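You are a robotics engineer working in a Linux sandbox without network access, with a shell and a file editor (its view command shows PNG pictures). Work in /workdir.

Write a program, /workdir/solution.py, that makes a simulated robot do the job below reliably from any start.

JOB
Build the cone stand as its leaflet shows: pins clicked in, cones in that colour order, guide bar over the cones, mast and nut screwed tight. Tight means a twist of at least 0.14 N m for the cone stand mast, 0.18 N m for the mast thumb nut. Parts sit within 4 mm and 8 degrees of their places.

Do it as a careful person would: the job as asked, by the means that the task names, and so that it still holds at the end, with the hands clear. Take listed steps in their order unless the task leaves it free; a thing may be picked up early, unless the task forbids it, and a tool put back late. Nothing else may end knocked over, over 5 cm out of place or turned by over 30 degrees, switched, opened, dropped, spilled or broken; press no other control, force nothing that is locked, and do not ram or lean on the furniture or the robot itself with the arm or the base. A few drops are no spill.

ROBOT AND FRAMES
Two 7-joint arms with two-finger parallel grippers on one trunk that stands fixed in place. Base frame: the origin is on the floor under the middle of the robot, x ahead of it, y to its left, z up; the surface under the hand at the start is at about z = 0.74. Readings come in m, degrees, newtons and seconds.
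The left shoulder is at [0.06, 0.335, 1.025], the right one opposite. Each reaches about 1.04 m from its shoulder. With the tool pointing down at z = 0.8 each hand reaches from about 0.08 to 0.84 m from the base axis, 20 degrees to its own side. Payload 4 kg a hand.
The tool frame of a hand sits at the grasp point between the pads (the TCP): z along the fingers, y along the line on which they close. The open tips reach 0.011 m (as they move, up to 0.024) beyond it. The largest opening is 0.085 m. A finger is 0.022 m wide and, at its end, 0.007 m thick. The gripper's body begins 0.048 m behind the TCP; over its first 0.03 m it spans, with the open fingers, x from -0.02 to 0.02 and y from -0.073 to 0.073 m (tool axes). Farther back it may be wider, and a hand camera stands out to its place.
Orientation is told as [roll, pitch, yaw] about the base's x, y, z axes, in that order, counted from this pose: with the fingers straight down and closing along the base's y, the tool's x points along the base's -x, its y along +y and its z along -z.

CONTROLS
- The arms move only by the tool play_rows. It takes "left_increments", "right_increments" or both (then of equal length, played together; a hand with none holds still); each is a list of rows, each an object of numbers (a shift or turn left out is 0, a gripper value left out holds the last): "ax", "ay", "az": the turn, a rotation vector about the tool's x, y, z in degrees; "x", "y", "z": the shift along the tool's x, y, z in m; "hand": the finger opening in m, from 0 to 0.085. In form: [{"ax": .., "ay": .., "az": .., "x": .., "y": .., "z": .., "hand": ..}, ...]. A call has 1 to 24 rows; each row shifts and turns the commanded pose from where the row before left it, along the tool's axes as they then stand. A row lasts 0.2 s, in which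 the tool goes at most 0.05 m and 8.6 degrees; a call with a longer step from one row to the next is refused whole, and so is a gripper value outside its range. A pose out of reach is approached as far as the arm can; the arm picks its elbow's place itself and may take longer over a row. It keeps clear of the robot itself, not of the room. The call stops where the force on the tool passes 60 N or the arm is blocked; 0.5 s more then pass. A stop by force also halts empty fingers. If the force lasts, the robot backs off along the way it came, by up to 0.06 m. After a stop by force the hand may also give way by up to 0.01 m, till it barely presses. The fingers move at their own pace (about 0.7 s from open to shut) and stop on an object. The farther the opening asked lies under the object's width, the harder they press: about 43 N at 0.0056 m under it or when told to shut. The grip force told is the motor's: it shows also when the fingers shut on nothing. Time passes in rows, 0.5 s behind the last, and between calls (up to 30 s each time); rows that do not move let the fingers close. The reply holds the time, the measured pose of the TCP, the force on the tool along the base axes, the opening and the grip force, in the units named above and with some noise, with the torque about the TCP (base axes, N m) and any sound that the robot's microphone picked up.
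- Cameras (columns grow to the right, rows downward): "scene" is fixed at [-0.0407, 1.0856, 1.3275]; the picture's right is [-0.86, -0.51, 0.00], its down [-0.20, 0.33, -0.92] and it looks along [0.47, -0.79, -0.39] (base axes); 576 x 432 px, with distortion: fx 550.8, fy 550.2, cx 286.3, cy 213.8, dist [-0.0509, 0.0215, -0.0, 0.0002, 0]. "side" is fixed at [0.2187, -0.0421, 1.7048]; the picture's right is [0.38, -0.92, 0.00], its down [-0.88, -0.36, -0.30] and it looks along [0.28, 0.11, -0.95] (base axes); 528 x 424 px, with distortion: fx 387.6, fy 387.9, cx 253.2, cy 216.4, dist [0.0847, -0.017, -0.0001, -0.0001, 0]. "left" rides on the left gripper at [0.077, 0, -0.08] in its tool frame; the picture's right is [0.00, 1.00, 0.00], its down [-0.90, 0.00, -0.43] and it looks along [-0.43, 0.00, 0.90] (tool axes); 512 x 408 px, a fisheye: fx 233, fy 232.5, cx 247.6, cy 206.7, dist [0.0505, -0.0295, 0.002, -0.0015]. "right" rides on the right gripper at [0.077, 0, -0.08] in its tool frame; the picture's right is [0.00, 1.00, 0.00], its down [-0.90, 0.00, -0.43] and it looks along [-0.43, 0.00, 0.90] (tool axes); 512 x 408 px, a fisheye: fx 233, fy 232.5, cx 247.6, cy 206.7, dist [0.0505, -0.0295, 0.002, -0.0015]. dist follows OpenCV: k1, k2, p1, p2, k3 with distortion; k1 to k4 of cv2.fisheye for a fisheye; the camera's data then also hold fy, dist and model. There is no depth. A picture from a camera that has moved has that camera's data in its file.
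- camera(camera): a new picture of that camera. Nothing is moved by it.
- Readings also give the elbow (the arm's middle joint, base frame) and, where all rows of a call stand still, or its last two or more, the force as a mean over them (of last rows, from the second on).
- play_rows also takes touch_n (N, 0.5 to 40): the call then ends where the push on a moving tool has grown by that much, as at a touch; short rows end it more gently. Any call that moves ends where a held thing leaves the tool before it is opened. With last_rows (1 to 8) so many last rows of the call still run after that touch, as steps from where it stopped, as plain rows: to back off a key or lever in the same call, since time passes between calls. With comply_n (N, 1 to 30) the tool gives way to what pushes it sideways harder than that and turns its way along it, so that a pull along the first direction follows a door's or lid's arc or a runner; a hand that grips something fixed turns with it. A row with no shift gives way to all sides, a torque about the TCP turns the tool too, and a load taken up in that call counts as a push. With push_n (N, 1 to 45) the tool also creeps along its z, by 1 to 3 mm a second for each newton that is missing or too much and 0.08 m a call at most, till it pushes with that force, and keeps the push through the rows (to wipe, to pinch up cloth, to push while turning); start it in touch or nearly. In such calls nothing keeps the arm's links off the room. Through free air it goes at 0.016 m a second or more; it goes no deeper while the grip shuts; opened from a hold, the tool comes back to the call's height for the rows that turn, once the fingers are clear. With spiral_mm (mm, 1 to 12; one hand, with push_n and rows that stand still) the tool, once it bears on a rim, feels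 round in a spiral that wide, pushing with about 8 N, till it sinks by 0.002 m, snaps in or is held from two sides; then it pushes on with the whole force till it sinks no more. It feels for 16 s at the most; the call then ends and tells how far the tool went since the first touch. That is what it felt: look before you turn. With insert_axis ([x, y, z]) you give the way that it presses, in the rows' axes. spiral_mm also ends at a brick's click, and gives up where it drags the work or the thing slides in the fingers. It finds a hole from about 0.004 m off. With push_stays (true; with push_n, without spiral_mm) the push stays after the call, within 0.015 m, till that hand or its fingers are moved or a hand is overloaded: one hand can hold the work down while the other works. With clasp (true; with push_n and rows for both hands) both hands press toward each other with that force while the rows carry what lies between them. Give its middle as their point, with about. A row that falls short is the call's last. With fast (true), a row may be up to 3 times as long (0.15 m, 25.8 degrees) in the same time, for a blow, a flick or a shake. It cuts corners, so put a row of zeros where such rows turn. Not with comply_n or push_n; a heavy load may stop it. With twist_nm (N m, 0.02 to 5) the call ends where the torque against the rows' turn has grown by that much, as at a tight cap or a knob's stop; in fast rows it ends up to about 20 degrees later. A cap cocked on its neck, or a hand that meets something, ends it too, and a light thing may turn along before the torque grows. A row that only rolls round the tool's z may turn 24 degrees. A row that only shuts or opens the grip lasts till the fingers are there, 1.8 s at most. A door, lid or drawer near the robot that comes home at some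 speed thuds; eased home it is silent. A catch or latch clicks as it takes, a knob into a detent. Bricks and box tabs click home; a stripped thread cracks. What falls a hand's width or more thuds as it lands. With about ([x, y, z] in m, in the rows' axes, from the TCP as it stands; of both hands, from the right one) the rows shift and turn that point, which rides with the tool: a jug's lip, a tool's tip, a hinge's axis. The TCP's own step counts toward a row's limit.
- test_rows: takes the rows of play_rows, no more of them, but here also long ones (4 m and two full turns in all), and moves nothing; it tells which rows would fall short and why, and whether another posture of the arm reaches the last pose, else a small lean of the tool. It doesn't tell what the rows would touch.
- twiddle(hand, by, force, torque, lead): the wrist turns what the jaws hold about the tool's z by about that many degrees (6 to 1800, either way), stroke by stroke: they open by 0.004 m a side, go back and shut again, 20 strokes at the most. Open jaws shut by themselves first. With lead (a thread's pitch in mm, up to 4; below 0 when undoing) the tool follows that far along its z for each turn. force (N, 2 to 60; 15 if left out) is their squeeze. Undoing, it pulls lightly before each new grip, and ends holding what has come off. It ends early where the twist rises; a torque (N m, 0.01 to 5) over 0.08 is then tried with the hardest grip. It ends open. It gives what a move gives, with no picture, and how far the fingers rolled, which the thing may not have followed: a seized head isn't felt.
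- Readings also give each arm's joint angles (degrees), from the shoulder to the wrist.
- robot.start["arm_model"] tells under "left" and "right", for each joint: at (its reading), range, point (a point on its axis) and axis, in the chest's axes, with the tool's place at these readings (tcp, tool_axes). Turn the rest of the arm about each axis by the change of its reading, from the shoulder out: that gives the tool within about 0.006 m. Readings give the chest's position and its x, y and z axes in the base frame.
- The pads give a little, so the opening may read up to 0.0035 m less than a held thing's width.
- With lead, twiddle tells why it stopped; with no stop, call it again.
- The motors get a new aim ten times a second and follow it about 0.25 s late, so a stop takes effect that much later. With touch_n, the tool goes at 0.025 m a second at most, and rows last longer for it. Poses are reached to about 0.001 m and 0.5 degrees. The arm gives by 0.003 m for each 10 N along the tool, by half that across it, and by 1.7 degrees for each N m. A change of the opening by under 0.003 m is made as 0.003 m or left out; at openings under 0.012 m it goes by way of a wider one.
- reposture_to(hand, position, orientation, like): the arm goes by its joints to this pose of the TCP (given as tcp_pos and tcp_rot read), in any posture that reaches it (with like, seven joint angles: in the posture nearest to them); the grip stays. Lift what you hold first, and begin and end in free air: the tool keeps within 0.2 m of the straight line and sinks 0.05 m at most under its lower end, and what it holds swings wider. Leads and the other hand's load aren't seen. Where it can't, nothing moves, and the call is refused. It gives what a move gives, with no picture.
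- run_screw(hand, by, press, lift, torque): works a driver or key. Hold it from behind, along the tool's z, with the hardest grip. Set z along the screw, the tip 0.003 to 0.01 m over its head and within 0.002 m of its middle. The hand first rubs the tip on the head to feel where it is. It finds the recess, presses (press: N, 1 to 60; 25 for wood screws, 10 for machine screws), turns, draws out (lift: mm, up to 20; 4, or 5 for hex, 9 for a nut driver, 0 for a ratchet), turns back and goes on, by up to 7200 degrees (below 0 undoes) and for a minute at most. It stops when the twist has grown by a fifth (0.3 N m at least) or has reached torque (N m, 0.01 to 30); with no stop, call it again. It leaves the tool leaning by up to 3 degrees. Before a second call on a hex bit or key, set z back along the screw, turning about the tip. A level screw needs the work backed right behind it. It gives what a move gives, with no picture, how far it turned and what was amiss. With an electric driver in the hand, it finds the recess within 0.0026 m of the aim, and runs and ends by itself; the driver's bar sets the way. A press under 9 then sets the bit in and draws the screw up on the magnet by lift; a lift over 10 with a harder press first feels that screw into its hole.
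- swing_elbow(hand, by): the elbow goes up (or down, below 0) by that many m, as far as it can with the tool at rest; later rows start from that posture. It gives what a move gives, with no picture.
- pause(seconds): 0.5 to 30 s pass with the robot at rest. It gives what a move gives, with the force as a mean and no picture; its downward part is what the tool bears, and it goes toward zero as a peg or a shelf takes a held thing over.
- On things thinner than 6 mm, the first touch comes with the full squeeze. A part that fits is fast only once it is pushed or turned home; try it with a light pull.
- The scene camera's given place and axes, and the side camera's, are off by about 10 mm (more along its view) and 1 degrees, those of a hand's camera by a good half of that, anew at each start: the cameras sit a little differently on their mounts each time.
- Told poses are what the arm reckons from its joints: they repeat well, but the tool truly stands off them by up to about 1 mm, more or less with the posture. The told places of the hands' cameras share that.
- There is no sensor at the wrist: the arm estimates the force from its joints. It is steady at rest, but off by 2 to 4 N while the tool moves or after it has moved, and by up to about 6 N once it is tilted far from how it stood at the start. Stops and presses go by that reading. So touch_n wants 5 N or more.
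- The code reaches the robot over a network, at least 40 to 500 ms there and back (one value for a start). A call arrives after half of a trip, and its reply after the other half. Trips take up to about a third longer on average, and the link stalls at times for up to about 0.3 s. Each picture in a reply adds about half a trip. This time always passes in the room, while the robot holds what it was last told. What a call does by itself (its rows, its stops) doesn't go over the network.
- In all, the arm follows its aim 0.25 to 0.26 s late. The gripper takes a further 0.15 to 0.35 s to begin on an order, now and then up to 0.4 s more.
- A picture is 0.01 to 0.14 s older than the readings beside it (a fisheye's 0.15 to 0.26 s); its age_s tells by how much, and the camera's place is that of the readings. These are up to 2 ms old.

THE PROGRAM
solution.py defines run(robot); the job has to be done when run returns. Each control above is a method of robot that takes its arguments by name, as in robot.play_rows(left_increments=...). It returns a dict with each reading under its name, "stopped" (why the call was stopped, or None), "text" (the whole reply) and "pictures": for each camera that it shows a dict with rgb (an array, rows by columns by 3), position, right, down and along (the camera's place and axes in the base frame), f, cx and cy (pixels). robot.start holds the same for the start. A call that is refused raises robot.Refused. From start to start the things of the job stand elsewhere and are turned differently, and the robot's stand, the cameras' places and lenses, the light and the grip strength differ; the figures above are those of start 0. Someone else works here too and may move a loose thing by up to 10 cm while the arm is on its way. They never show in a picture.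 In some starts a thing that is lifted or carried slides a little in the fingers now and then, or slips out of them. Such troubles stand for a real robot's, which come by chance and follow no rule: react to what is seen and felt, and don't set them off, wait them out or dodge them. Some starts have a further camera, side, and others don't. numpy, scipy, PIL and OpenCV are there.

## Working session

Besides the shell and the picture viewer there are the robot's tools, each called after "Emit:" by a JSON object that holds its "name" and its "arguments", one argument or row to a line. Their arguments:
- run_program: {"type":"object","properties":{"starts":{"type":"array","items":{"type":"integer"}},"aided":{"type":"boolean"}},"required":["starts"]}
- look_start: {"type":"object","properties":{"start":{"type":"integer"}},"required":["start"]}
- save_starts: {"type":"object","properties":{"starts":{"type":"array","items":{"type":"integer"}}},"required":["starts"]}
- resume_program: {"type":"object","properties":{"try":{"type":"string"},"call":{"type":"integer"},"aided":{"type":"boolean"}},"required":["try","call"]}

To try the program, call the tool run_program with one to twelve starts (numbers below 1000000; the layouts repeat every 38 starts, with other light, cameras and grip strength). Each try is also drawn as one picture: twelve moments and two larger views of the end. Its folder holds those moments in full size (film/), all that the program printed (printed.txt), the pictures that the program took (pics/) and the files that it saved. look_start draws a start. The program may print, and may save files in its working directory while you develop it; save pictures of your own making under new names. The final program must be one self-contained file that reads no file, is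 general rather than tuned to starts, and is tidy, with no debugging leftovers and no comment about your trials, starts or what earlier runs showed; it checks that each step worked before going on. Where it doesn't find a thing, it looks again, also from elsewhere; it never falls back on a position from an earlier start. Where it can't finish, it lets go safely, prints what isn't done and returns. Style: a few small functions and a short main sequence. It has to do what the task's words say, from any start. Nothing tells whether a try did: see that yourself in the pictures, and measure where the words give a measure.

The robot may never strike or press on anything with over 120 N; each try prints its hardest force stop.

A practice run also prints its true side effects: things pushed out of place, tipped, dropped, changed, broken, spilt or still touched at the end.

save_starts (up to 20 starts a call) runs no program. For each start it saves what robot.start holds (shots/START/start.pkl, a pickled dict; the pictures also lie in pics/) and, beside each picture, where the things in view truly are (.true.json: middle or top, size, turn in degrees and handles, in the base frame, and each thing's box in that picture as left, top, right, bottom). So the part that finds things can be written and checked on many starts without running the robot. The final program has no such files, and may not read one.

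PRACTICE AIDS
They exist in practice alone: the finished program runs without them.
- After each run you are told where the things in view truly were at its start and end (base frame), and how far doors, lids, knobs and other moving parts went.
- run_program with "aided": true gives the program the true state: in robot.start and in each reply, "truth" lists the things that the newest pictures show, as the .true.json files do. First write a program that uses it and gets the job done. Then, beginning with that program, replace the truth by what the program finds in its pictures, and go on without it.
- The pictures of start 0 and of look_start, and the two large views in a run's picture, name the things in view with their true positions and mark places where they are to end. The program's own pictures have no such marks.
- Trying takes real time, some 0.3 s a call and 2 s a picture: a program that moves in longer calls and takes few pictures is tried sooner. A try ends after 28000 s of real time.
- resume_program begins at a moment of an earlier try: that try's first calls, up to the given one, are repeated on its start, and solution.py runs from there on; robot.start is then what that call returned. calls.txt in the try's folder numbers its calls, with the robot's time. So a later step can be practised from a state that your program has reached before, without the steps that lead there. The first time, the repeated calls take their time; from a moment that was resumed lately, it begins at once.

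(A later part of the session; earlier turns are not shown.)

Emit:
{"name": "run_program", "arguments": {
  "starts": [20,28,33,11,5,15],
  "aided": true
}}

```text
start 20: the program ran to its end; ended at 912 s after 649 calls; force stops 0; side effects: none; picture: runs/020_start20/film.png
truly, at the start (base frame, m): cone stand base middle [0.759, 0.283, 0.748], turned -94.0 degrees; cone holder middle [0.518, 0.076, 0.762], turned 9.0 degrees; hemming thread cone middle [0.392, -0.015, 0.789], turned -105.0 degrees; cone holder middle [0.722, -0.011, 0.762], turned 110.0 degrees; hemming thread cone middle [0.594, 0.02, 0.789], turned -177.0 degrees; cone holder middle [0.578, -0.078, 0.762], turned -93.0 degrees; hemming thread cone middle [0.692, -0.131, 0.789], turned 81.0 degrees; thread guide bar middle [0.629, 0.314, 0.746], turned -96.0 degrees; cone stand mast middle [0.728, 0.11, 0.869], turned -89.0 degrees; spool pin middle [0.583, 0.108, 0.796], turned -89.0 degrees; spool pin middle [0.628, 0.109, 0.796], turned -89.0 degrees; spool pin middle [0.673, 0.109, 0.796], turned -89.0 degrees; mast thumb nut middle [0.528, 0.258, 0.747], turned 32.0 degrees; pin block middle [0.658, 0.109, 0.753], turned -89.0 degrees
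truly, at the end (base frame, m): cone stand base middle [0.759, 0.283, 0.748], turned -94.0 degrees; cone holder middle [0.741, 0.354, 0.778], turned 52.0 degrees; hemming thread cone middle [0.741, 0.356, 0.81], turned -99.0 degrees; cone holder middle [0.732, 0.215, 0.778], turned 110.0 degrees; hemming thread cone middle [0.738, 0.284, 0.81], turned -177.0 degrees; cone holder middle [0.737, 0.284, 0.778], turned -94.0 degrees; hemming thread cone middle [0.731, 0.215, 0.81], turned 82.0 degrees; thread guide bar middle [0.768, 0.283, 0.952], turned -94.0 degrees; cone stand mast middle [0.797, 0.281, 0.859], turned -89.0 degrees; spool pin middle [0.741, 0.354, 0.786], turned -69.0 degrees; spool pin middle [0.737, 0.284, 0.786], turned -56.0 degrees; spool pin middle [0.732, 0.215, 0.786], turned -89.0 degrees; mast thumb nut middle [0.797, 0.281, 0.966], turned 10.0 degrees

start 28: the program ran to its end; ended at 902 s after 675 calls; force stops 0; side effects: none; picture: runs/020_start28/film.png
truly, at the start (base frame, m): cone stand base middle [0.731, 0.104, 0.748], turned 88.0 degrees; cone holder middle [0.52, -0.18, 0.762], turned 84.0 degrees; hemming thread cone middle [0.681, -0.206, 0.789], turned 36.0 degrees; cone holder middle [0.766, -0.217, 0.762], turned -93.0 degrees; hemming thread cone middle [0.523, -0.317, 0.789], turned 61.0 degrees; cone holder middle [0.738, -0.313, 0.762], turned -87.0 degrees; hemming thread cone middle [0.834, -0.315, 0.789], turned -132.0 degrees; thread guide bar middle [0.502, 0.088, 0.746], turned 49.0 degrees; cone stand mast middle [0.77, -0.048, 0.869], turned -86.0 degrees; spool pin middle [0.625, -0.057, 0.796], turned -86.0 degrees; spool pin middle [0.67, -0.054, 0.796], turned -86.0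 degrees; spool pin middle [0.715, -0.051, 0.796], turned -86.0 degrees; mast thumb nut middle [0.595, -0.158, 0.747], turned -119.0 degrees; pin block middle [0.7, -0.052, 0.753], turned -86.0 degrees; quilt block frame middle [0.645, 0.335, 0.749], turned -90.0 degrees; cone stand leaflet middle [0.925, -0.031, 0.873], turned -91.0 degrees
truly, at the end (base frame, m): cone stand base middle [0.731, 0.104, 0.748], turned 88.0 degrees; cone holder middle [0.751, 0.033, 0.778], turned 83.0 degrees; hemming thread cone middle [0.749, 0.033, 0.81], turned 35.0 degrees; cone holder middle [0.754, 0.104, 0.778], turned -101.0 degrees; hemming thread cone middle [0.755, 0.104, 0.81], turned 59.0 degrees; cone holder middle [0.756, 0.174, 0.791], turned -90.0 degrees; hemming thread cone middle [0.755, 0.175, 0.822], turned -134.0 degrees; thread guide bar middle [0.533, 0.122, 0.746], turned 92.0 degrees; cone stand mast middle [0.768, 0.156, 0.763], turned 99.0 degrees; spool pin middle [0.751, 0.033, 0.786], turned -87.0 degrees; spool pin middle [0.753, 0.104, 0.786], turned -168.0 degrees; spool pin middle [0.756, 0.174, 0.786], turned -87.0 degrees; mast thumb nut middle [0.713, 0.096, 0.768], turned -175.0 degrees; pin block middle [0.7, -0.052, 0.753], turned -86.0 degrees; cone stand leaflet middle [0.928, -0.031, 0.873], turned -92.0 degrees; quilt block frame middle [0.645, 0.335, 0.749], turned -90.0 degrees
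not done: gave up

start 33: the program ran to its end; ended at 824 s after 647 calls; force stops 0; side effects: none; picture: runs/020_start33/film.png
truly, at the start (base frame, m): cone stand base middle [0.543, -0.044, 0.748], turned 92.0 degrees; cone holder middle [0.811, 0.317, 0.762], turned 122.0 degrees; hemming thread cone middle [0.499, 0.293, 0.789], turned 104.0 degrees; cone holder middle [0.748, 0.22, 0.762], turned -83.0 degrees; hemming thread cone middle [0.536, 0.21, 0.789], turned 22.0 degrees; cone holder middle [0.666, 0.218, 0.762], turned -50.0 degrees; hemming thread cone middle [0.754, 0.104, 0.789], turned 18.0 degrees; thread guide bar middle [0.728, -0.054, 0.746], turned -117.0 degrees; cone stand mast middle [0.468, 0.119, 0.869], turned 83.0 degrees; spool pin middle [0.612, 0.101, 0.796], turned 83.0 degrees; spool pin middle [0.567, 0.106, 0.796], turned 83.0 degrees; spool pin middle [0.522, 0.112, 0.796], turned 83.0 degrees; mast thumb nut middle [0.715, -0.204, 0.747], turned 80.0 degrees; pin block middle [0.537, 0.11, 0.753], turned 83.0 degrees; cone stand leaflet middle [0.326, 0.065, 0.873], turned 90.0 degrees; quilt block frame middle [0.605, -0.335, 0.749], turned 90.0 degrees
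truly, at the end (base frame, m): cone stand base middle [0.543, -0.044, 0.748], turned 92.0 degrees; cone holder middle [0.561, 0.017, 0.784], turned 135.0 degrees; hemming thread cone middle [0.566, -0.113, 0.81], turned 104.0 degrees; cone holder middle [0.565, -0.044, 0.778], turned -103.0 degrees; hemming thread cone middle [0.564, -0.044, 0.81], turned 22.0 degrees; cone holder middle [0.567, -0.114, 0.778], turned -49.0 degrees; hemming thread cone middle [0.563, 0.026, 0.814], turned 14.0 degrees; thread guide bar middle [0.534, -0.046, 0.952], turned 90.0 degrees; cone stand mast middle [0.505, -0.046, 0.859], turned 83.0 degrees; spool pin middle [0.576, -0.012, 0.762], turned 80.0 degrees; spool pin middle [0.565, -0.043, 0.786], turned -17.0 degrees; spool pin middle [0.568, -0.113, 0.786], turned 78.0 degrees; mast thumb nut middle [0.505, -0.046, 0.966], turned 60.0 degrees; quilt block leaflet middle [0.326, -0.455, 0.873], turned 90.0 degrees; strip patch middle [0.525, -0.55, 0.753], turned 90.0 degrees; strip patch middle [0.555, -0.485, 0.753], turned 90.0 degrees

start 11: the program ran to its end; ended at 872 s after 731 calls; force stops 0; side effects: none; picture: runs/020_start11/film.png
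truly, at the start (base frame, m): cone stand base middle [0.729, 0.221, 0.748], turned -82.0 degrees; cone holder middle [0.442, 0.26, 0.762], turned 58.0 degrees; hemming thread cone middle [0.645, -0.045, 0.789], turned 69.0 degrees; cone holder middle [0.674, -0.186, 0.762], turned -5.0 degrees; hemming thread cone middle [0.898, -0.156, 0.789], turned 175.0 degrees; cone holder middle [0.439, 0.024, 0.762], turned -22.0 degrees; hemming thread cone middle [0.405, 0.104, 0.789], turned 93.0 degrees; thread guide bar middle [0.565, 0.26, 0.746], turned 87.0 degrees; cone stand mast middle [0.749, 0.05, 0.869], turned -87.0 degrees; spool pin middle [0.604, 0.041, 0.796], turned -87.0 degrees; spool pin middle [0.649, 0.044, 0.796], turned -87.0 degrees; spool pin middle [0.694, 0.047, 0.796], turned -87.0 degrees; mast thumb nut middle [0.739, -0.097, 0.747], turned 81.0 degrees; pin block middle [0.679, 0.046, 0.753], turned -87.0 degrees; quilt block frame middle [0.645, 0.485, 0.749], turned -90.0 degrees
truly, at the end (base frame, m): cone stand base middle [0.729, 0.221, 0.748], turned -82.0 degrees; cone holder middle [0.696, 0.29, 0.785], turned 55.0 degrees; hemming thread cone middle [0.686, 0.29, 0.815], turned 71.0 degrees; cone holder middle [0.717, 0.149, 0.778], turned -7.0 degrees; hemming thread cone middle [0.898, -0.156, 0.789], turned 175.0 degrees; cone holder middle [0.708, 0.218, 0.807], turned -13.0 degrees; hemming thread cone middle [0.405, 0.104, 0.789], turned 93.0 degrees; thread guide bar middle [0.565, 0.26, 0.746], turned 87.0 degrees; cone stand mast middle [0.764, 0.115, 0.76], turned 10.0 degrees; spool pin middle [0.748, 0.307, 0.762], turned -72.0 degrees; spool pin middle [0.707, 0.218, 0.786], turned -46.0 degrees; spool pin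 middle [0.807, 0.084, 0.746], turned 33.0 degrees; mast thumb nut middle [0.739, -0.097, 0.747], turned 81.0 degrees; quilt block frame middle [0.645, 0.485, 0.749], turned -90.0 degrees; cone stand leaflet middle [0.928, 0.108, 0.873], turned -89.0 degrees; pin block middle [0.679, 0.046, 0.753], turned -86.0 degrees
not done: gave up

start 5: the program ran to its end; ended at 1157 s after 713 calls; force stops 0; side effects: none; picture: runs/020_start5/film.png
truly, at the start (base frame, m): cone stand base middle [0.63, 0.173, 0.748], turned 119.0 degrees; cone holder middle [0.392, 0.108, 0.762], turned 100.0 degrees; hemming thread cone middle [0.509, -0.108, 0.789], turned -168.0 degrees; cone holder middle [0.657, -0.159, 0.762], turned 32.0 degrees; hemming thread cone middle [0.789, -0.231, 0.789], turned -30.0 degrees; cone holder middle [0.664, -0.254, 0.762], turned 46.0 degrees; hemming thread cone middle [0.363, -0.063, 0.789], turned -15.0 degrees; thread guide bar middle [0.402, 0.259, 0.746], turned -41.0 degrees; cone stand mast middle [0.681, -0.008, 0.869], turned -89.0 degrees; spool pin middle [0.536, -0.012, 0.796], turned -89.0 degrees; spool pin middle [0.581, -0.011, 0.796], turned -89.0 degrees; spool pin middle [0.626, -0.01, 0.796], turned -89.0 degrees; mast thumb nut middle [0.445, -0.176, 0.747], turned -172.0 degrees; quilt block frame middle [0.595, 0.435, 0.749], turned -90.0 degrees; pin block middle [0.611, -0.01, 0.753], turned -89.0 degrees
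truly, at the end (base frame, m):

start 15: the program ran to its end; ended at 634 s after 360 calls; force stops 0; side effects: none; picture: runs/020_start15/film.png
truly, at the start (base frame, m): cone stand base middle [0.713, 0.127, 0.748], turned 126.0 degrees; cone holder middle [0.473, -0.075, 0.762], turned 79.0 degrees; hemming thread cone middle [0.59, -0.051, 0.789], turned 157.0 degrees; cone holder middle [0.477, 0.011, 0.762], turned 168.0 degrees; hemming thread cone middle [0.768, -0.207, 0.789], turned 3.0 degrees; cone holder middle [0.829, -0.279, 0.762], turned 93.0 degrees; hemming thread cone middle [0.535, -0.17, 0.789], turned -88.0 degrees; thread guide bar middle [0.499, 0.194, 0.746], turned -91.0 degrees; cone stand mast middle [0.814, -0.095, 0.869], turned -93.0 degrees; spool pin middle [0.669, -0.088, 0.796], turned -93.0 degrees; spool pin middle [0.714, -0.09, 0.796], turned -93.0 degrees; spool pin middle [0.759, -0.092, 0.796], turned -93.0 degrees; mast thumb nut middle [0.702, -0.235, 0.747], turned -130.0 degrees; quilt block frame middle [0.695, 0.385, 0.749], turned -90.0 degrees; pin block middle [0.744, -0.092, 0.753], turned -93.0 degrees; square patch middle [0.595, 0.535, 0.753], turned -90.0 degrees
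truly, at the end (base frame, m): cone stand base middle [0.713, 0.127, 0.748], turned 126.0 degrees; cone holder middle [0.473, -0.075, 0.762], turned 79.0 degrees; hemming thread cone middle [0.59, -0.051, 0.789], turned 157.0 degrees; cone holder middle [0.477, 0.011, 0.762], turned 168.0 degrees; hemming thread cone middle [0.768, -0.207, 0.789], turned 3.0 degrees; cone holder middle [0.829, -0.279, 0.762], turned 93.0 degrees; hemming thread cone middle [0.535, -0.17, 0.789], turned -88.0 degrees; thread guide bar middle [0.499, 0.194, 0.746], turned -91.0 degrees; cone stand mast middle [0.562, 0.017, 0.751], turned -53.0 degrees; spool pin middle [0.772, 0.084, 0.786], turned -73.0 degrees; spool pin middle [0.752, -0.019, 0.746], turned 132.0 degrees; spool pin middle [0.759, -0.093, 0.796], turned -94.0 degrees; mast thumb nut middle [0.702, -0.235, 0.747], turned -130.0 degrees; pin block middle [0.744, -0.093, 0.753], turned -94.0 degrees; cone stand leaflet middle [0.98, 0.043, 0.873], turned -89.0 degrees
not done: gave up
```

```bash
cd /workdir; wc -l src/*.py; cat src/10_head.py src/20_things.py src/30_hand.py
```

```text
   20 src/10_head.py
   87 src/20_things.py
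  123 src/30_hand.py
   67 src/40_truth.py
  106 src/50_plan.py
  272 src/60_job.py
  675 total
"""Builds the cone stand: mast, pins, holders, cones, guide bar and nut, in the leaflet's order.

Lengths are in metres and angles in degrees. A thing's pose is (x, y, z of its foot, yaw). A hand's
pose is (x, y, z, heading, lean): the middle of the pad ends, the side on which the hand's camera
stands, and how far the fingers point that way. The jaws always close along a level line.
"""
import cv2
import numpy as np
from scipy.optimize import least_squares
from scipy.sparse.csgraph import dijkstra
from scipy.spatial.transform import Rotation

TABLE = 0.74
UP = np.array([0, 0, 1.0, 0, 0])


class Setback(Exception):
    """A step went wrong and may be tried again after a new look."""


# ---------------------------------------------------------------- the kit

def disc(z0, z1, r0, r1=None, x=0, y=0):
    return x, y, 0, 0, z0, z1, r0, r1 or r0


def box(x, y, length, width, height, corner=1):
    return x, y, length / 2 - corner, width / 2 - corner, 0, height, corner, corner


CONE = [disc(0, 82, 26.5, 17), disc(82, 98, 11)]
COLOURS = ["orange", "teal", "pink"]  # from left to right, with the mast at the back
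SHAPES = {kind: np.array(slabs) / 1000 for kind, slabs in {
    "base": [box(0, 0, 206, 115, 16, corner=12)],
    "block": [box(0, 0, 190, 44, 26)],
    "mast": [disc(12, 38, 13), disc(38, 195, 5), disc(195, 200, 9), disc(200, 226, 3)],
    "pin": [disc(10, 80, 6)],
    "holder": [disc(0, 4, 27), disc(4, 45, 12.5)],
    "bar": [disc(0, 12, 10.5), box(0, -30, 12, 60, 8), box(0, -60, 160, 16, 8)],
    "nut": [disc(0, 15, 12.7)],
    "leaflet": [box(70 + 9 * step, 0, 140 - 18 * step, 500, 38 * (step + 1)) for step in range(7)],
    **dict.fromkeys(COLOURS, CONE)}.items()}
MAST_HOLE = (0, 0.0385)
PIN_HOLES = [(-0.07, -0.0215), (0, -0.0215), (0.07, -0.0215)]
BLOCK_SEATS = [("mast", 0.07), ("pin", 0.015), ("pin", -0.03), ("pin", -0.075)]

# Where the pads take a part: x, y, their lowest edge, the part's width there, and the heading if it matters.
GRIPS = {
    "mast": [(0, 0, 0.122, 0.010, None)],
    "pin": [(0, 0, 0.060, 0.012, None)],
    "holder": [(0, 0, 0.024, 0.025, None)],
    "nut": [(0, 0, 0.0015, 0.025, None)],
    "bar": [(0, -0.031, 0.001, 0.012, heading) for heading in (90, -90)]
           + [(x, -0.06, 0.001, 0.016, heading) for x in (-0.03, 0.03) for heading in (0, 180)],
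    **dict.fromkeys(COLOURS, [(0, 0, 0.088, 0.022, None)])}
COLLAR = (0, 0, 0.186, 0.018, None)


def spin(yaw):
    return Rotation.from_euler("z", yaw, degrees=True).as_matrix()


def outline_distance(slab, local, z):
    """Level distance from points in a thing's own frame to a slab's outline at height z; inside is below 0."""
    x, y, half_length, half_width, z0, z1, r0, r1 = slab
    dx, dy = abs(local[..., 0] - x) - half_length, abs(local[..., 1] - y) - half_width
    radius = r0 + (r1 - r0) * np.clip((z - z0) / max(z1 - z0, 1e-9), 0, 1)
    return np.hypot(np.maximum(dx, 0), np.maximum(dy, 0)) + np.minimum(np.maximum(dx, dy), 0) - radius


class Thing:
    def __init__(self, kind, pose):
        self.kind, self.pose = kind, np.array(pose, float)
        self.slabs = SHAPES[kind]
        self.height = self.slabs[:, 5].max()
        self.fitted = False

    def place(self, x, y, z=0.0):
        """The pose of something that stands at (x, y, z) of this thing's frame."""
        return self.pose + np.r_[spin(self.pose[3]) @ [x, y, z], 0]

    def local(self, points):
        return (points - self.pose[:3]) @ spin(self.pose[3])

    def distance(self, points):
        local = self.local(points)
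        z = local[..., 2]
        return np.min([np.hypot(np.maximum(outline_distance(slab, local, z), 0), z - np.clip(z, slab[4], slab[5]))
                       for slab in self.slabs], axis=0)

    def balls(self):
        """Balls (x, y, z, radius) that fill it."""
        balls = []
        for x, y, half_length, half_width, z0, z1, r0, _ in self.slabs:
            radius = r0 + min(half_length, half_width)
            reach = np.array([half_length, half_width]) - min(half_length, half_width)
            low = [x - reach[0], y - reach[1], min(z0 + radius / 2, z1)]
            high = [x + reach[0], y + reach[1], max(z1 - radius / 2, z0)]
            balls += [[*self.place(*point)[:3], radius] for point in spaced(low, high, 0.015)]
        return np.array(balls)


def spaced(start, end, step):
    count = np.ceil(np.linalg.norm(np.subtract(end, start)) / step)
    return np.linspace(start, end, int(count) + 1)


# ---------------------------------------------------------------- the hands

PAD = 0.012  # from the TCP to the middle of the pad ends
UPPER_ARM, FOREARM, HAND_LENGTH = 0.4208, 0.3143, 0.3095 + PAD


def tool_axes(poses):
    heading, lean = np.radians(poses[..., 3]), np.radians(poses[..., 4])
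    out = np.stack([np.cos(heading), np.sin(heading), 0 * heading], -1)
    cos, sin = np.cos(lean)[..., None], np.sin(lean)[..., None]
    x, z = out * cos + UP[:3] * sin, out * sin - UP[:3] * cos
    return np.stack([x, np.cross(z, x), z], -1)


def hand_balls(opening):
    """Balls (x, y, z, radius) in the tool's axes that fill the hand; the pads come first."""
    gap = 500 * opening
    rods = [((x, side * (gap + 5), 6), (x, side * (gap + 5), -22), 5) for side in (-1, 1) for x in (-6, 6)]
    links = [(gap + 14, -34), (gap + 26, -40), (53 + gap / 4, -76), (32, -100), (14, -80), (gap + 14, -34)]
    rods += [((x, side * a[0], a[1]), (x, side * b[0], b[1]), 10)
             for side in (-1, 1) for x in (-9, 9) for a, b in zip(links, links[1:])]
    rods += [((0, -22, z), (0, 22, z), 19) for z in (-80, -100)]
    rods += [((0, 0, -138), (0, 0, -160), 40), ((0, 0, -190), (0, 0, -330), 47)]
    rods += [((77, 0, -113), (84, 0, -116), 19), ((70, 0, -122), (40, 0, -134), 14)]
    rods += [((x, -36, -171), (x, 36, -171), 17) for x in (50, 68)]
    return np.array([[*point, radius] for a, b, radius in rods for point in spaced(a, b, 1.4 * radius)]) / 1000


PAD_BALLS = 20


def row(shift=(0, 0, 0), turn=(0, 0, 0)):
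    return dict(zip(("x", "y", "z", "ax", "ay", "az"), np.round([*shift, *turn], 6).tolist()))


class Hand:
    def __init__(self, robot, name):
        self.robot, self.name = robot, name
        self.side = 1 if name == "left" else -1
        self.shoulder = np.array([0.06, 0.335 * self.side, 1.025])
        self.rest = np.array([0.36, 0.47 * self.side, 1.08, -40 * self.side, 0])
        self.load = np.zeros((0, 4))  # balls that fill the part it carries
        self.read(robot.start)

    def read(self, reply):
        self.reply = reply
        rot = Rotation.from_euler("xyz", reply[self.name + "_tcp_rot"], degrees=True)
        self.axes = rot.as_matrix() * [-1, 1, -1]
        self.tcp = np.array(reply[self.name + "_tcp_pos"])
        self.force = np.array(reply[self.name + "_contact_force"])
        self.opening = reply[self.name + "_grip_width"]
        heading = np.degrees(np.arctan2(self.axes[0, 1], -self.axes[1, 1]))
        wound = self.bearing(self.tcp) - self.side * reply[self.name + "_joint angles"][6]
        lean = np.degrees(np.arctan2(self.axes[2, 0], -self.axes[2, 2]))
        self.pose = np.r_[self.tcp + PAD * self.axes[:, 2], heading + 360 * round((wound - heading) / 360), lean]

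    def bearing(self, points):
        return np.degrees(np.arctan2(points[..., 1] - self.shoulder[1], points[..., 0] - self.shoulder[0]))

    def reaches(self, poses):
        """Whether the arm's length and the ends of its wrist joints allow these poses."""
        along = tool_axes(poses)[..., 2]
        wrist = poses[..., :3] - HAND_LENGTH * along
        length = np.linalg.norm(wrist - self.shoulder, axis=-1)
        fold = (length ** 2 + FOREARM ** 2 - UPPER_ARM ** 2) / (2 * length * FOREARM)
        pitch = np.arcsin((wrist[..., 2] - self.shoulder[2]) / length) - np.arccos(np.clip(fold, -1, 1))
        bearing = np.radians(self.bearing(wrist))
        forearm = np.stack([np.cos(pitch) * np.cos(bearing), np.cos(pitch) * np.sin(bearing), np.sin(pitch)], -1)
        return ((0.28 < length) & (length < 0.716) & ((forearm * along).sum(-1) > -0.37)
                & (abs(poses[..., 3] - self.bearing(wrist)) < 166))

    def play(self, rows, **options):
        """Plays the rows and tells why they were stopped, if so."""
        for first in range(0, len(rows), 24):
            self.read(self.robot.play_rows(**{self.name + "_increments": rows[first:first + 24]}, **options))
            stopped = self.reply["stopped"]
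            if stopped and "left the tool" in stopped:
                self.load = self.load[:0]
                raise Setback("the part slipped out of the fingers")
            if stopped:
                return stopped
        return None

    def move(self, *poses, step=0.04, **options):
        rows, last, tcp, axes = [], self.pose, self.tcp, self.axes
        for pose in poses:
            count = int(max(np.linalg.norm(pose[:3] - last[:3]) / step, np.linalg.norm(pose[3:] - last[3:]) / 7.8)) + 1
            for between in np.linspace(last, pose, count + 1)[1:]:
                new_axes = tool_axes(between)
                new_tcp = between[:3] - PAD * new_axes[:, 2]
                rows.append(row((new_tcp - tcp) @ axes, Rotation.from_matrix(axes.T @ new_axes).as_rotvec(degrees=True)))
                tcp, axes = new_tcp, new_axes
            last = pose
        return self.play(rows, **options)

    def go(self, *poses, within=0.003):
        """Moves through free air and makes sure that the hand arrives."""
        for _ in range(4):
            stopped = self.move(*poses)
            off, turned = np.linalg.norm(self.pose[:3] - poses[-1][:3]), abs(self.pose[3:] - poses[-1][3:]).max()
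            if stopped or off > 0.015 or turned > 5:
                raise Setback(f"the {self.name} hand was held up on its way ({stopped})")
            if off < within and turned < 500 * within:
                return
            poses = poses[-1:]

    def shift(self, *shifts, **options):
        return self.play([row(np.array(shift) @ self.axes) for shift in shifts], **options)

    def lower(self, pose, touch=7):
        """Goes down to the pose till it touches something, and tells how far above it the hand is."""
        stopped = self.move(pose, step=0.005, touch_n=touch)
        left = self.pose[2] - pose[2]
        if left > 0.0015 and not stopped:
            self.shift(UP[:3] * left)
        return left

    def grip(self, opening):
        self.play([{"hand": float(opening)}])
        if opening > 0:
            self.load = self.load[:0]
```

```bash
cd /workdir; cat src/40_truth.py src/50_plan.py
```

```text
# ---- aided stand-in for the eyes
import pickle
NAMES={'cone stand base':'base','cone stand mast':'mast','spool pin':'pin','cone holder':'holder','hemming thread cone':'cone','thread guide bar':'bar','mast thumb nut':'nut','pin block':'block','cone stand leaflet':'leaflet'}
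def true_pose(t):
    k=NAMES[t['name']]; p=np.array([*t['centre'][:2],t['foot_top_z'][0],t['yaw']],float)
    if k=='bar': p[:3]+=spin(p[3])@[0,0.0288,0]
    if k=='block': p[3]+=90
    if k=='leaflet': p[3]+=90; p[:3]+=spin(p[3])@[-0.0965,0,0]
    return k,p
def _project(pic,P):
    d=P-pic['position']; x,y,z=d@pic['right'],d@pic['down'],d@pic['along']; k=pic['dist']
    r=np.hypot(x,y); t=np.arctan2(r,z); s=t*(1+k[0]*t**2+k[1]*t**4+k[2]*t**6+k[3]*t**8)/r
    return pic['f']*x*s+pic['cx'],pic['fy']*y*s+pic['cy']
class Scene:
    def __init__(s,robot):
        s.robot=robot; s.things=[]; s.n=0; s.log=open('log.txt','w'); s.seen=[]; s.t=0
        np.set_printoptions(suppress=True,precision=4,linewidth=200)
    def note(s,*a): print(f'[{s.t:.0f}]',*a,file=s.log,flush=True)
    def look(s,hand,label,held=None):
        r=s.robot.camera(camera=hand.name); pic=r['pictures'][hand.name]; s.t=hand.reply['time']
        pickle.dump(dict(pic=pic,hand=hand.name,tcp=hand.tcp,axes=hand.axes,pose=hand.pose,w=hand.opening,truth=r['truth'],label=label,things=[(t.kind,t.pose.copy(),t.fitted) for t in s.things]),open(f'v{s.n:03d}.pkl','wb')); s.n+=1
        s.truth=[t for t in r['truth'] if t['name'] in NAMES]
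        if label=='survey': s.seen.append((pic,s.truth))
        if held is not None:
            c=[t for t in s.truth if NAMES[t['name']] not in('base','leaflet','block')]
            if held is not True: s.heldkind='cone' if held.kind in COLOURS else held.kind
            c=[t for t in c if NAMES[t['name']]==s.heldkind]
            if c:
                t=min(c,key=lambda t:np.linalg.norm(np.array(t['centre'])-hand.pose[:3]))
                s.note(f'v{s.n-1} {label}: hand',np.round((np.array(t['centre'])-hand.pose[:3])@tool_axes(hand.pose*[1,1,1,1,0])*1000,1),'tilt',t['tilt'],'yaw',round(t['yaw']-hand.pose[3])%360,'w',hand.opening)
        elif label.startswith(('fitted','stroke','square','recover')):
            s.note(f'v{s.n-1}',label,' '.join(f"{NAMES[t['name']]}({t['centre'][0]},{t['centre'][1]},{t['foot_top_z'][0]} y{t['yaw']:.0f} t{t['tilt']})" for t in s.truth if (np.hypot(*(t['centre'][:2]-hand.pose[:2]))<0.05 or 'base' in t['name'] or (t['tilt']>5 and 'leaf' not in t['name']))))
    def take_stock(s):
        all_=[]
        for pic,T in s.seen:
            for t in T:
                k,p=true_pose(t); o=[a for a in all_ if a[0]==k and np.linalg.norm(a[1][:2]-p[:2])<0.02]
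                if not o: all_.append([k,p,[]]); o=all_[-1:]
                u,v=_project(pic,p[:3]+[0,0,0.06])
                if 5<u<500 and 5<v<400: o[0][2].append(pic['rgb'][int(v),int(u)].astype(float))
        cones=[a for a in all_ if a[0]=='cone']
        for a in cones:
            c=[x/(x.sum()+1) for x in a[2]]; c.sort(key=lambda x:-np.ptp(x)); a.append(np.median(c[:3],0))
        teal=min(cones,key=lambda a:a[3][0]); teal[0]='teal'; rest=sorted([a for a in cones if a is not teal],key=lambda a:a[3][2]); rest[0][0]='orange'; rest[1][0]='pink'
        s.things=[Thing(a[0],a[1]) for a in all_]
        s.note([(t.kind,t.pose.round(3).tolist()) for t in s.things])
    def find(s,kind,fitted=False):
        c=[t for t in s.things if t.kind==kind and t.fitted==fitted]
        base=[t for t in s.things if t.kind=='base'][0]
        return min(c,key=lambda t:np.linalg.norm(t.pose[:2]-base.pose[:2]*[0.6,1]))
    def confirm(s,hand,thing,held=None):
        s.look(hand,'confirm '+thing.kind,held); moved=False
        for th in s.things:
            if th is held or th.fitted or th.kind=='leaflet': continue
            c=[(true_pose(t)[1],t) for t in s.truth if NAMES[t['name']]==('cone' if th.kind in COLOURS else th.kind)]
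            c=[(p,t) for p,t in c if not any(o is not th and o is not held and o.kind[:0]=='' and (o.kind==th.kind or (o.kind in COLOURS and th.kind in COLOURS)) and np.linalg.norm(o.pose[:2]-p[:2])<0.005 for o in s.things) and p[2]<0.775]
            if not c: continue
            p,t=min(c,key=lambda a:np.linalg.norm(a[0][:2]-th.pose[:2])); d=np.linalg.norm(p[:2]-th.pose[:2])
            if d>0.003 and (th is thing or d<0.11): s.note('MOVED',th.kind,th.pose,p,'hand',hand.pose,'target',thing.kind); moved|=d>0.006
            if th is thing or d<0.11: th.pose=p
            if t['tilt']>15 and th is thing: raise Setback(f'{th.kind} lies')
        if thing.kind=='base':
            for th in s.things:
                if th.fitted and th.kind in('mast','nut','bar'): th.pose[:2]=thing.place(*MAST_HOLE)[:2]
        if moved and held is None and thing.kind!='base': raise Setback('something was moved')


# ---------------------------------------------------------------- planning

TRAVEL = 0.87  # height of the fingertips over all loose parts
SLACK = 0.018  # how much wider than a part the jaws open


def clearance(poses, balls, things):
    """Least distance from the balls, carried along to each pose, to the things."""
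    centres = poses[..., None, :3] + balls[:, :3] @ np.swapaxes(tool_axes(poses), -1, -2)
    least = np.full(poses.shape[:-1], 0.06)
    for thing in things:
        near = ((centres[..., 2] - balls[:, 3] < thing.pose[2] + thing.height + 0.06)
                & (abs(centres[..., :2] - thing.pose[:2]).max(-1) < 0.11 + 2 * abs(thing.slabs[:, :4]).max()))
        distances = np.ones(near.shape)
        distances[near] = thing.distance(centres[near])
        least = np.minimum(least, (distances - balls[:, 3]).min(-1))
    return least


def route(hand, goal, things):
    """Poses that lead to the goal, short and well clear of the things."""
    balls = np.r_[hand_balls(hand.opening), hand.load]
    ends = np.array([hand.pose, goal])
    random = np.random.default_rng(0)
    others = [end + UP * rise for end in ends for rise in (0.04, 0.08, 0.13, 0.2)]
    others += [end + np.r_[random.uniform([-0.2, -0.15, 0], [0.05, 0.15, 0.2]), 0, 0] for end in list(ends) * 60]
    others += [np.r_[hand.shoulder[:2] * [1, 0.6] + [0.36, 0], 1.12, end[3:]] for end in ends]
    others = np.array(others)
    others = others[hand.reaches(others)]
    nodes = np.r_[ends, others[clearance(others, balls, things) > 0.012]]
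    lengths = np.linalg.norm((nodes[:, None] - nodes) * [1, 1, 1, 0.002, 0.003], axis=-1)
    costs, known = lengths + 0.05, np.zeros(lengths.shape, bool)
    least = min(0.008, clearance(ends, balls, things).min() - 0.002)
    for _ in range(400):
        total, before = dijkstra(costs, indices=0, return_predecessors=True)
        if total[1] > 100:
            break
        path = [1]
        while path[0] != 0:
            path.insert(0, before[path[0]])
        legs = [(a, b) for a, b in zip(path, path[1:]) if not known[a, b]]
        if not legs:
            return nodes[path[1:]]
        for a, b in legs:
            poses = np.linspace(nodes[a], nodes[b], int(lengths[a, b] / 0.012) + 3)[1:-1]
            clear = clearance(poses, balls, things)
            blocked = clear.min() < least or not hand.reaches(poses[len(poses) // 3 * (a == 0):]).all()
            costs[a, b] += 1000 * blocked + 0.012 * (np.maximum(0.045 - clear, 0) ** 2).sum() / 0.015 ** 2
            known[a, b] = True
    raise Setback(f"the {hand.name} hand finds no clear way")


def grasp_pose(thing, grip, heading, lean):
    corner = 0.011 * (np.cos(np.radians(lean)) + abs(np.sin(np.radians(lean))))
    return np.r_[thing.place(grip[0], grip[1], grip[2] + corner)[:3], heading, lean]


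def rate_grasps(hand, thing, grip, lean, rise, things):
    """Headings at which the hand can hold the thing and rise from there, each with a cost."""
    headings = np.arange(-240, 241, 10.0) if grip[4] is None else thing.pose[3] + grip[4] + np.arange(-720, 721, 360)
    poses = np.array([grasp_pose(thing, grip, heading, lean) for heading in headings])
    columns = poses[:, None] + np.linspace(0, rise, 5)[:, None] * UP
    usable = hand.reaches(columns).all(1)
    columns, balls = columns[usable], hand_balls(grip[3] + SLACK)
    clear = np.minimum(clearance(columns, balls, things), clearance(columns, balls[PAD_BALLS:], [thing]) + 0.01).min(1)
    wound = abs(headings[usable] - hand.bearing(thing.pose))
    costs = np.where(clear > 0.004, (np.maximum(0.025 - clear, 0) / 0.008) ** 2 + (wound / 170) ** 4, np.inf)
    return headings[usable], costs


def plan_transfer(hands, thing, goal, rise, things):
    """The best (cost, hand, grip, lean, heading at the thing, heading at the goal) to take a thing to the goal."""
    others = [other for other in things if other is not thing]
    best = (np.inf,)
    for lean in (0, 15, 25, 35, 45):
        for hand in hands:
            for number, grip in enumerate(GRIPS[thing.kind]):
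                fixed = (lean / 22) ** 2 + (number > 1) + hand.setbacks
                if fixed > best[0]:
                    continue
                takes, take_costs = rate_grasps(hand, thing, grip, lean, pick_rise(thing, grip), others)
                puts, put_costs = rate_grasps(hand, Thing(thing.kind, goal), grip, lean, rise, others)
                costs = fixed + take_costs[:, None] + put_costs + abs(takes[:, None] - puts) / 200
                if costs.size and costs.min() < best[0]:
                    i, j = np.unravel_index(costs.argmin(), costs.shape)
                    best = costs.min(), hand, grip, lean, takes[i], puts[j]
    return best


def pick_rise(thing, grip):
    """How far over its grasp the hand waits before it goes down."""
    return max(TRAVEL - thing.pose[2] - grip[2], thing.height - grip[2] + 0.015)


def free_spots(thing, things):
    """Empty places on the table among the kit's parts, the nearest to the base first."""
    parts = [other for other in things if other.kind != "leaflet"]
    hull = cv2.convexHull(np.array([other.pose[:2] for other in parts], np.float32))
    spots = np.array([(x, y, TABLE) for x in np.arange(0.3, 0.9, 0.02) for y in np.arange(-0.5, 0.5, 0.02)
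                      if cv2.pointPolygonTest(hull, (x, y), False) > 0])
    room = np.min([other.distance(spots + 0.01 * UP[:3]) for other in things if other is not thing], axis=0)
    base = next(other for other in things if other.kind == "base")
    order = np.argsort(np.linalg.norm(spots[:, :2] - base.pose[:2] * [0.75, 1], axis=1) - 3 * np.minimum(room, 0.08))
    return [np.r_[spots[i], thing.pose[3]] for i in order if room[i] > 0.045]
```

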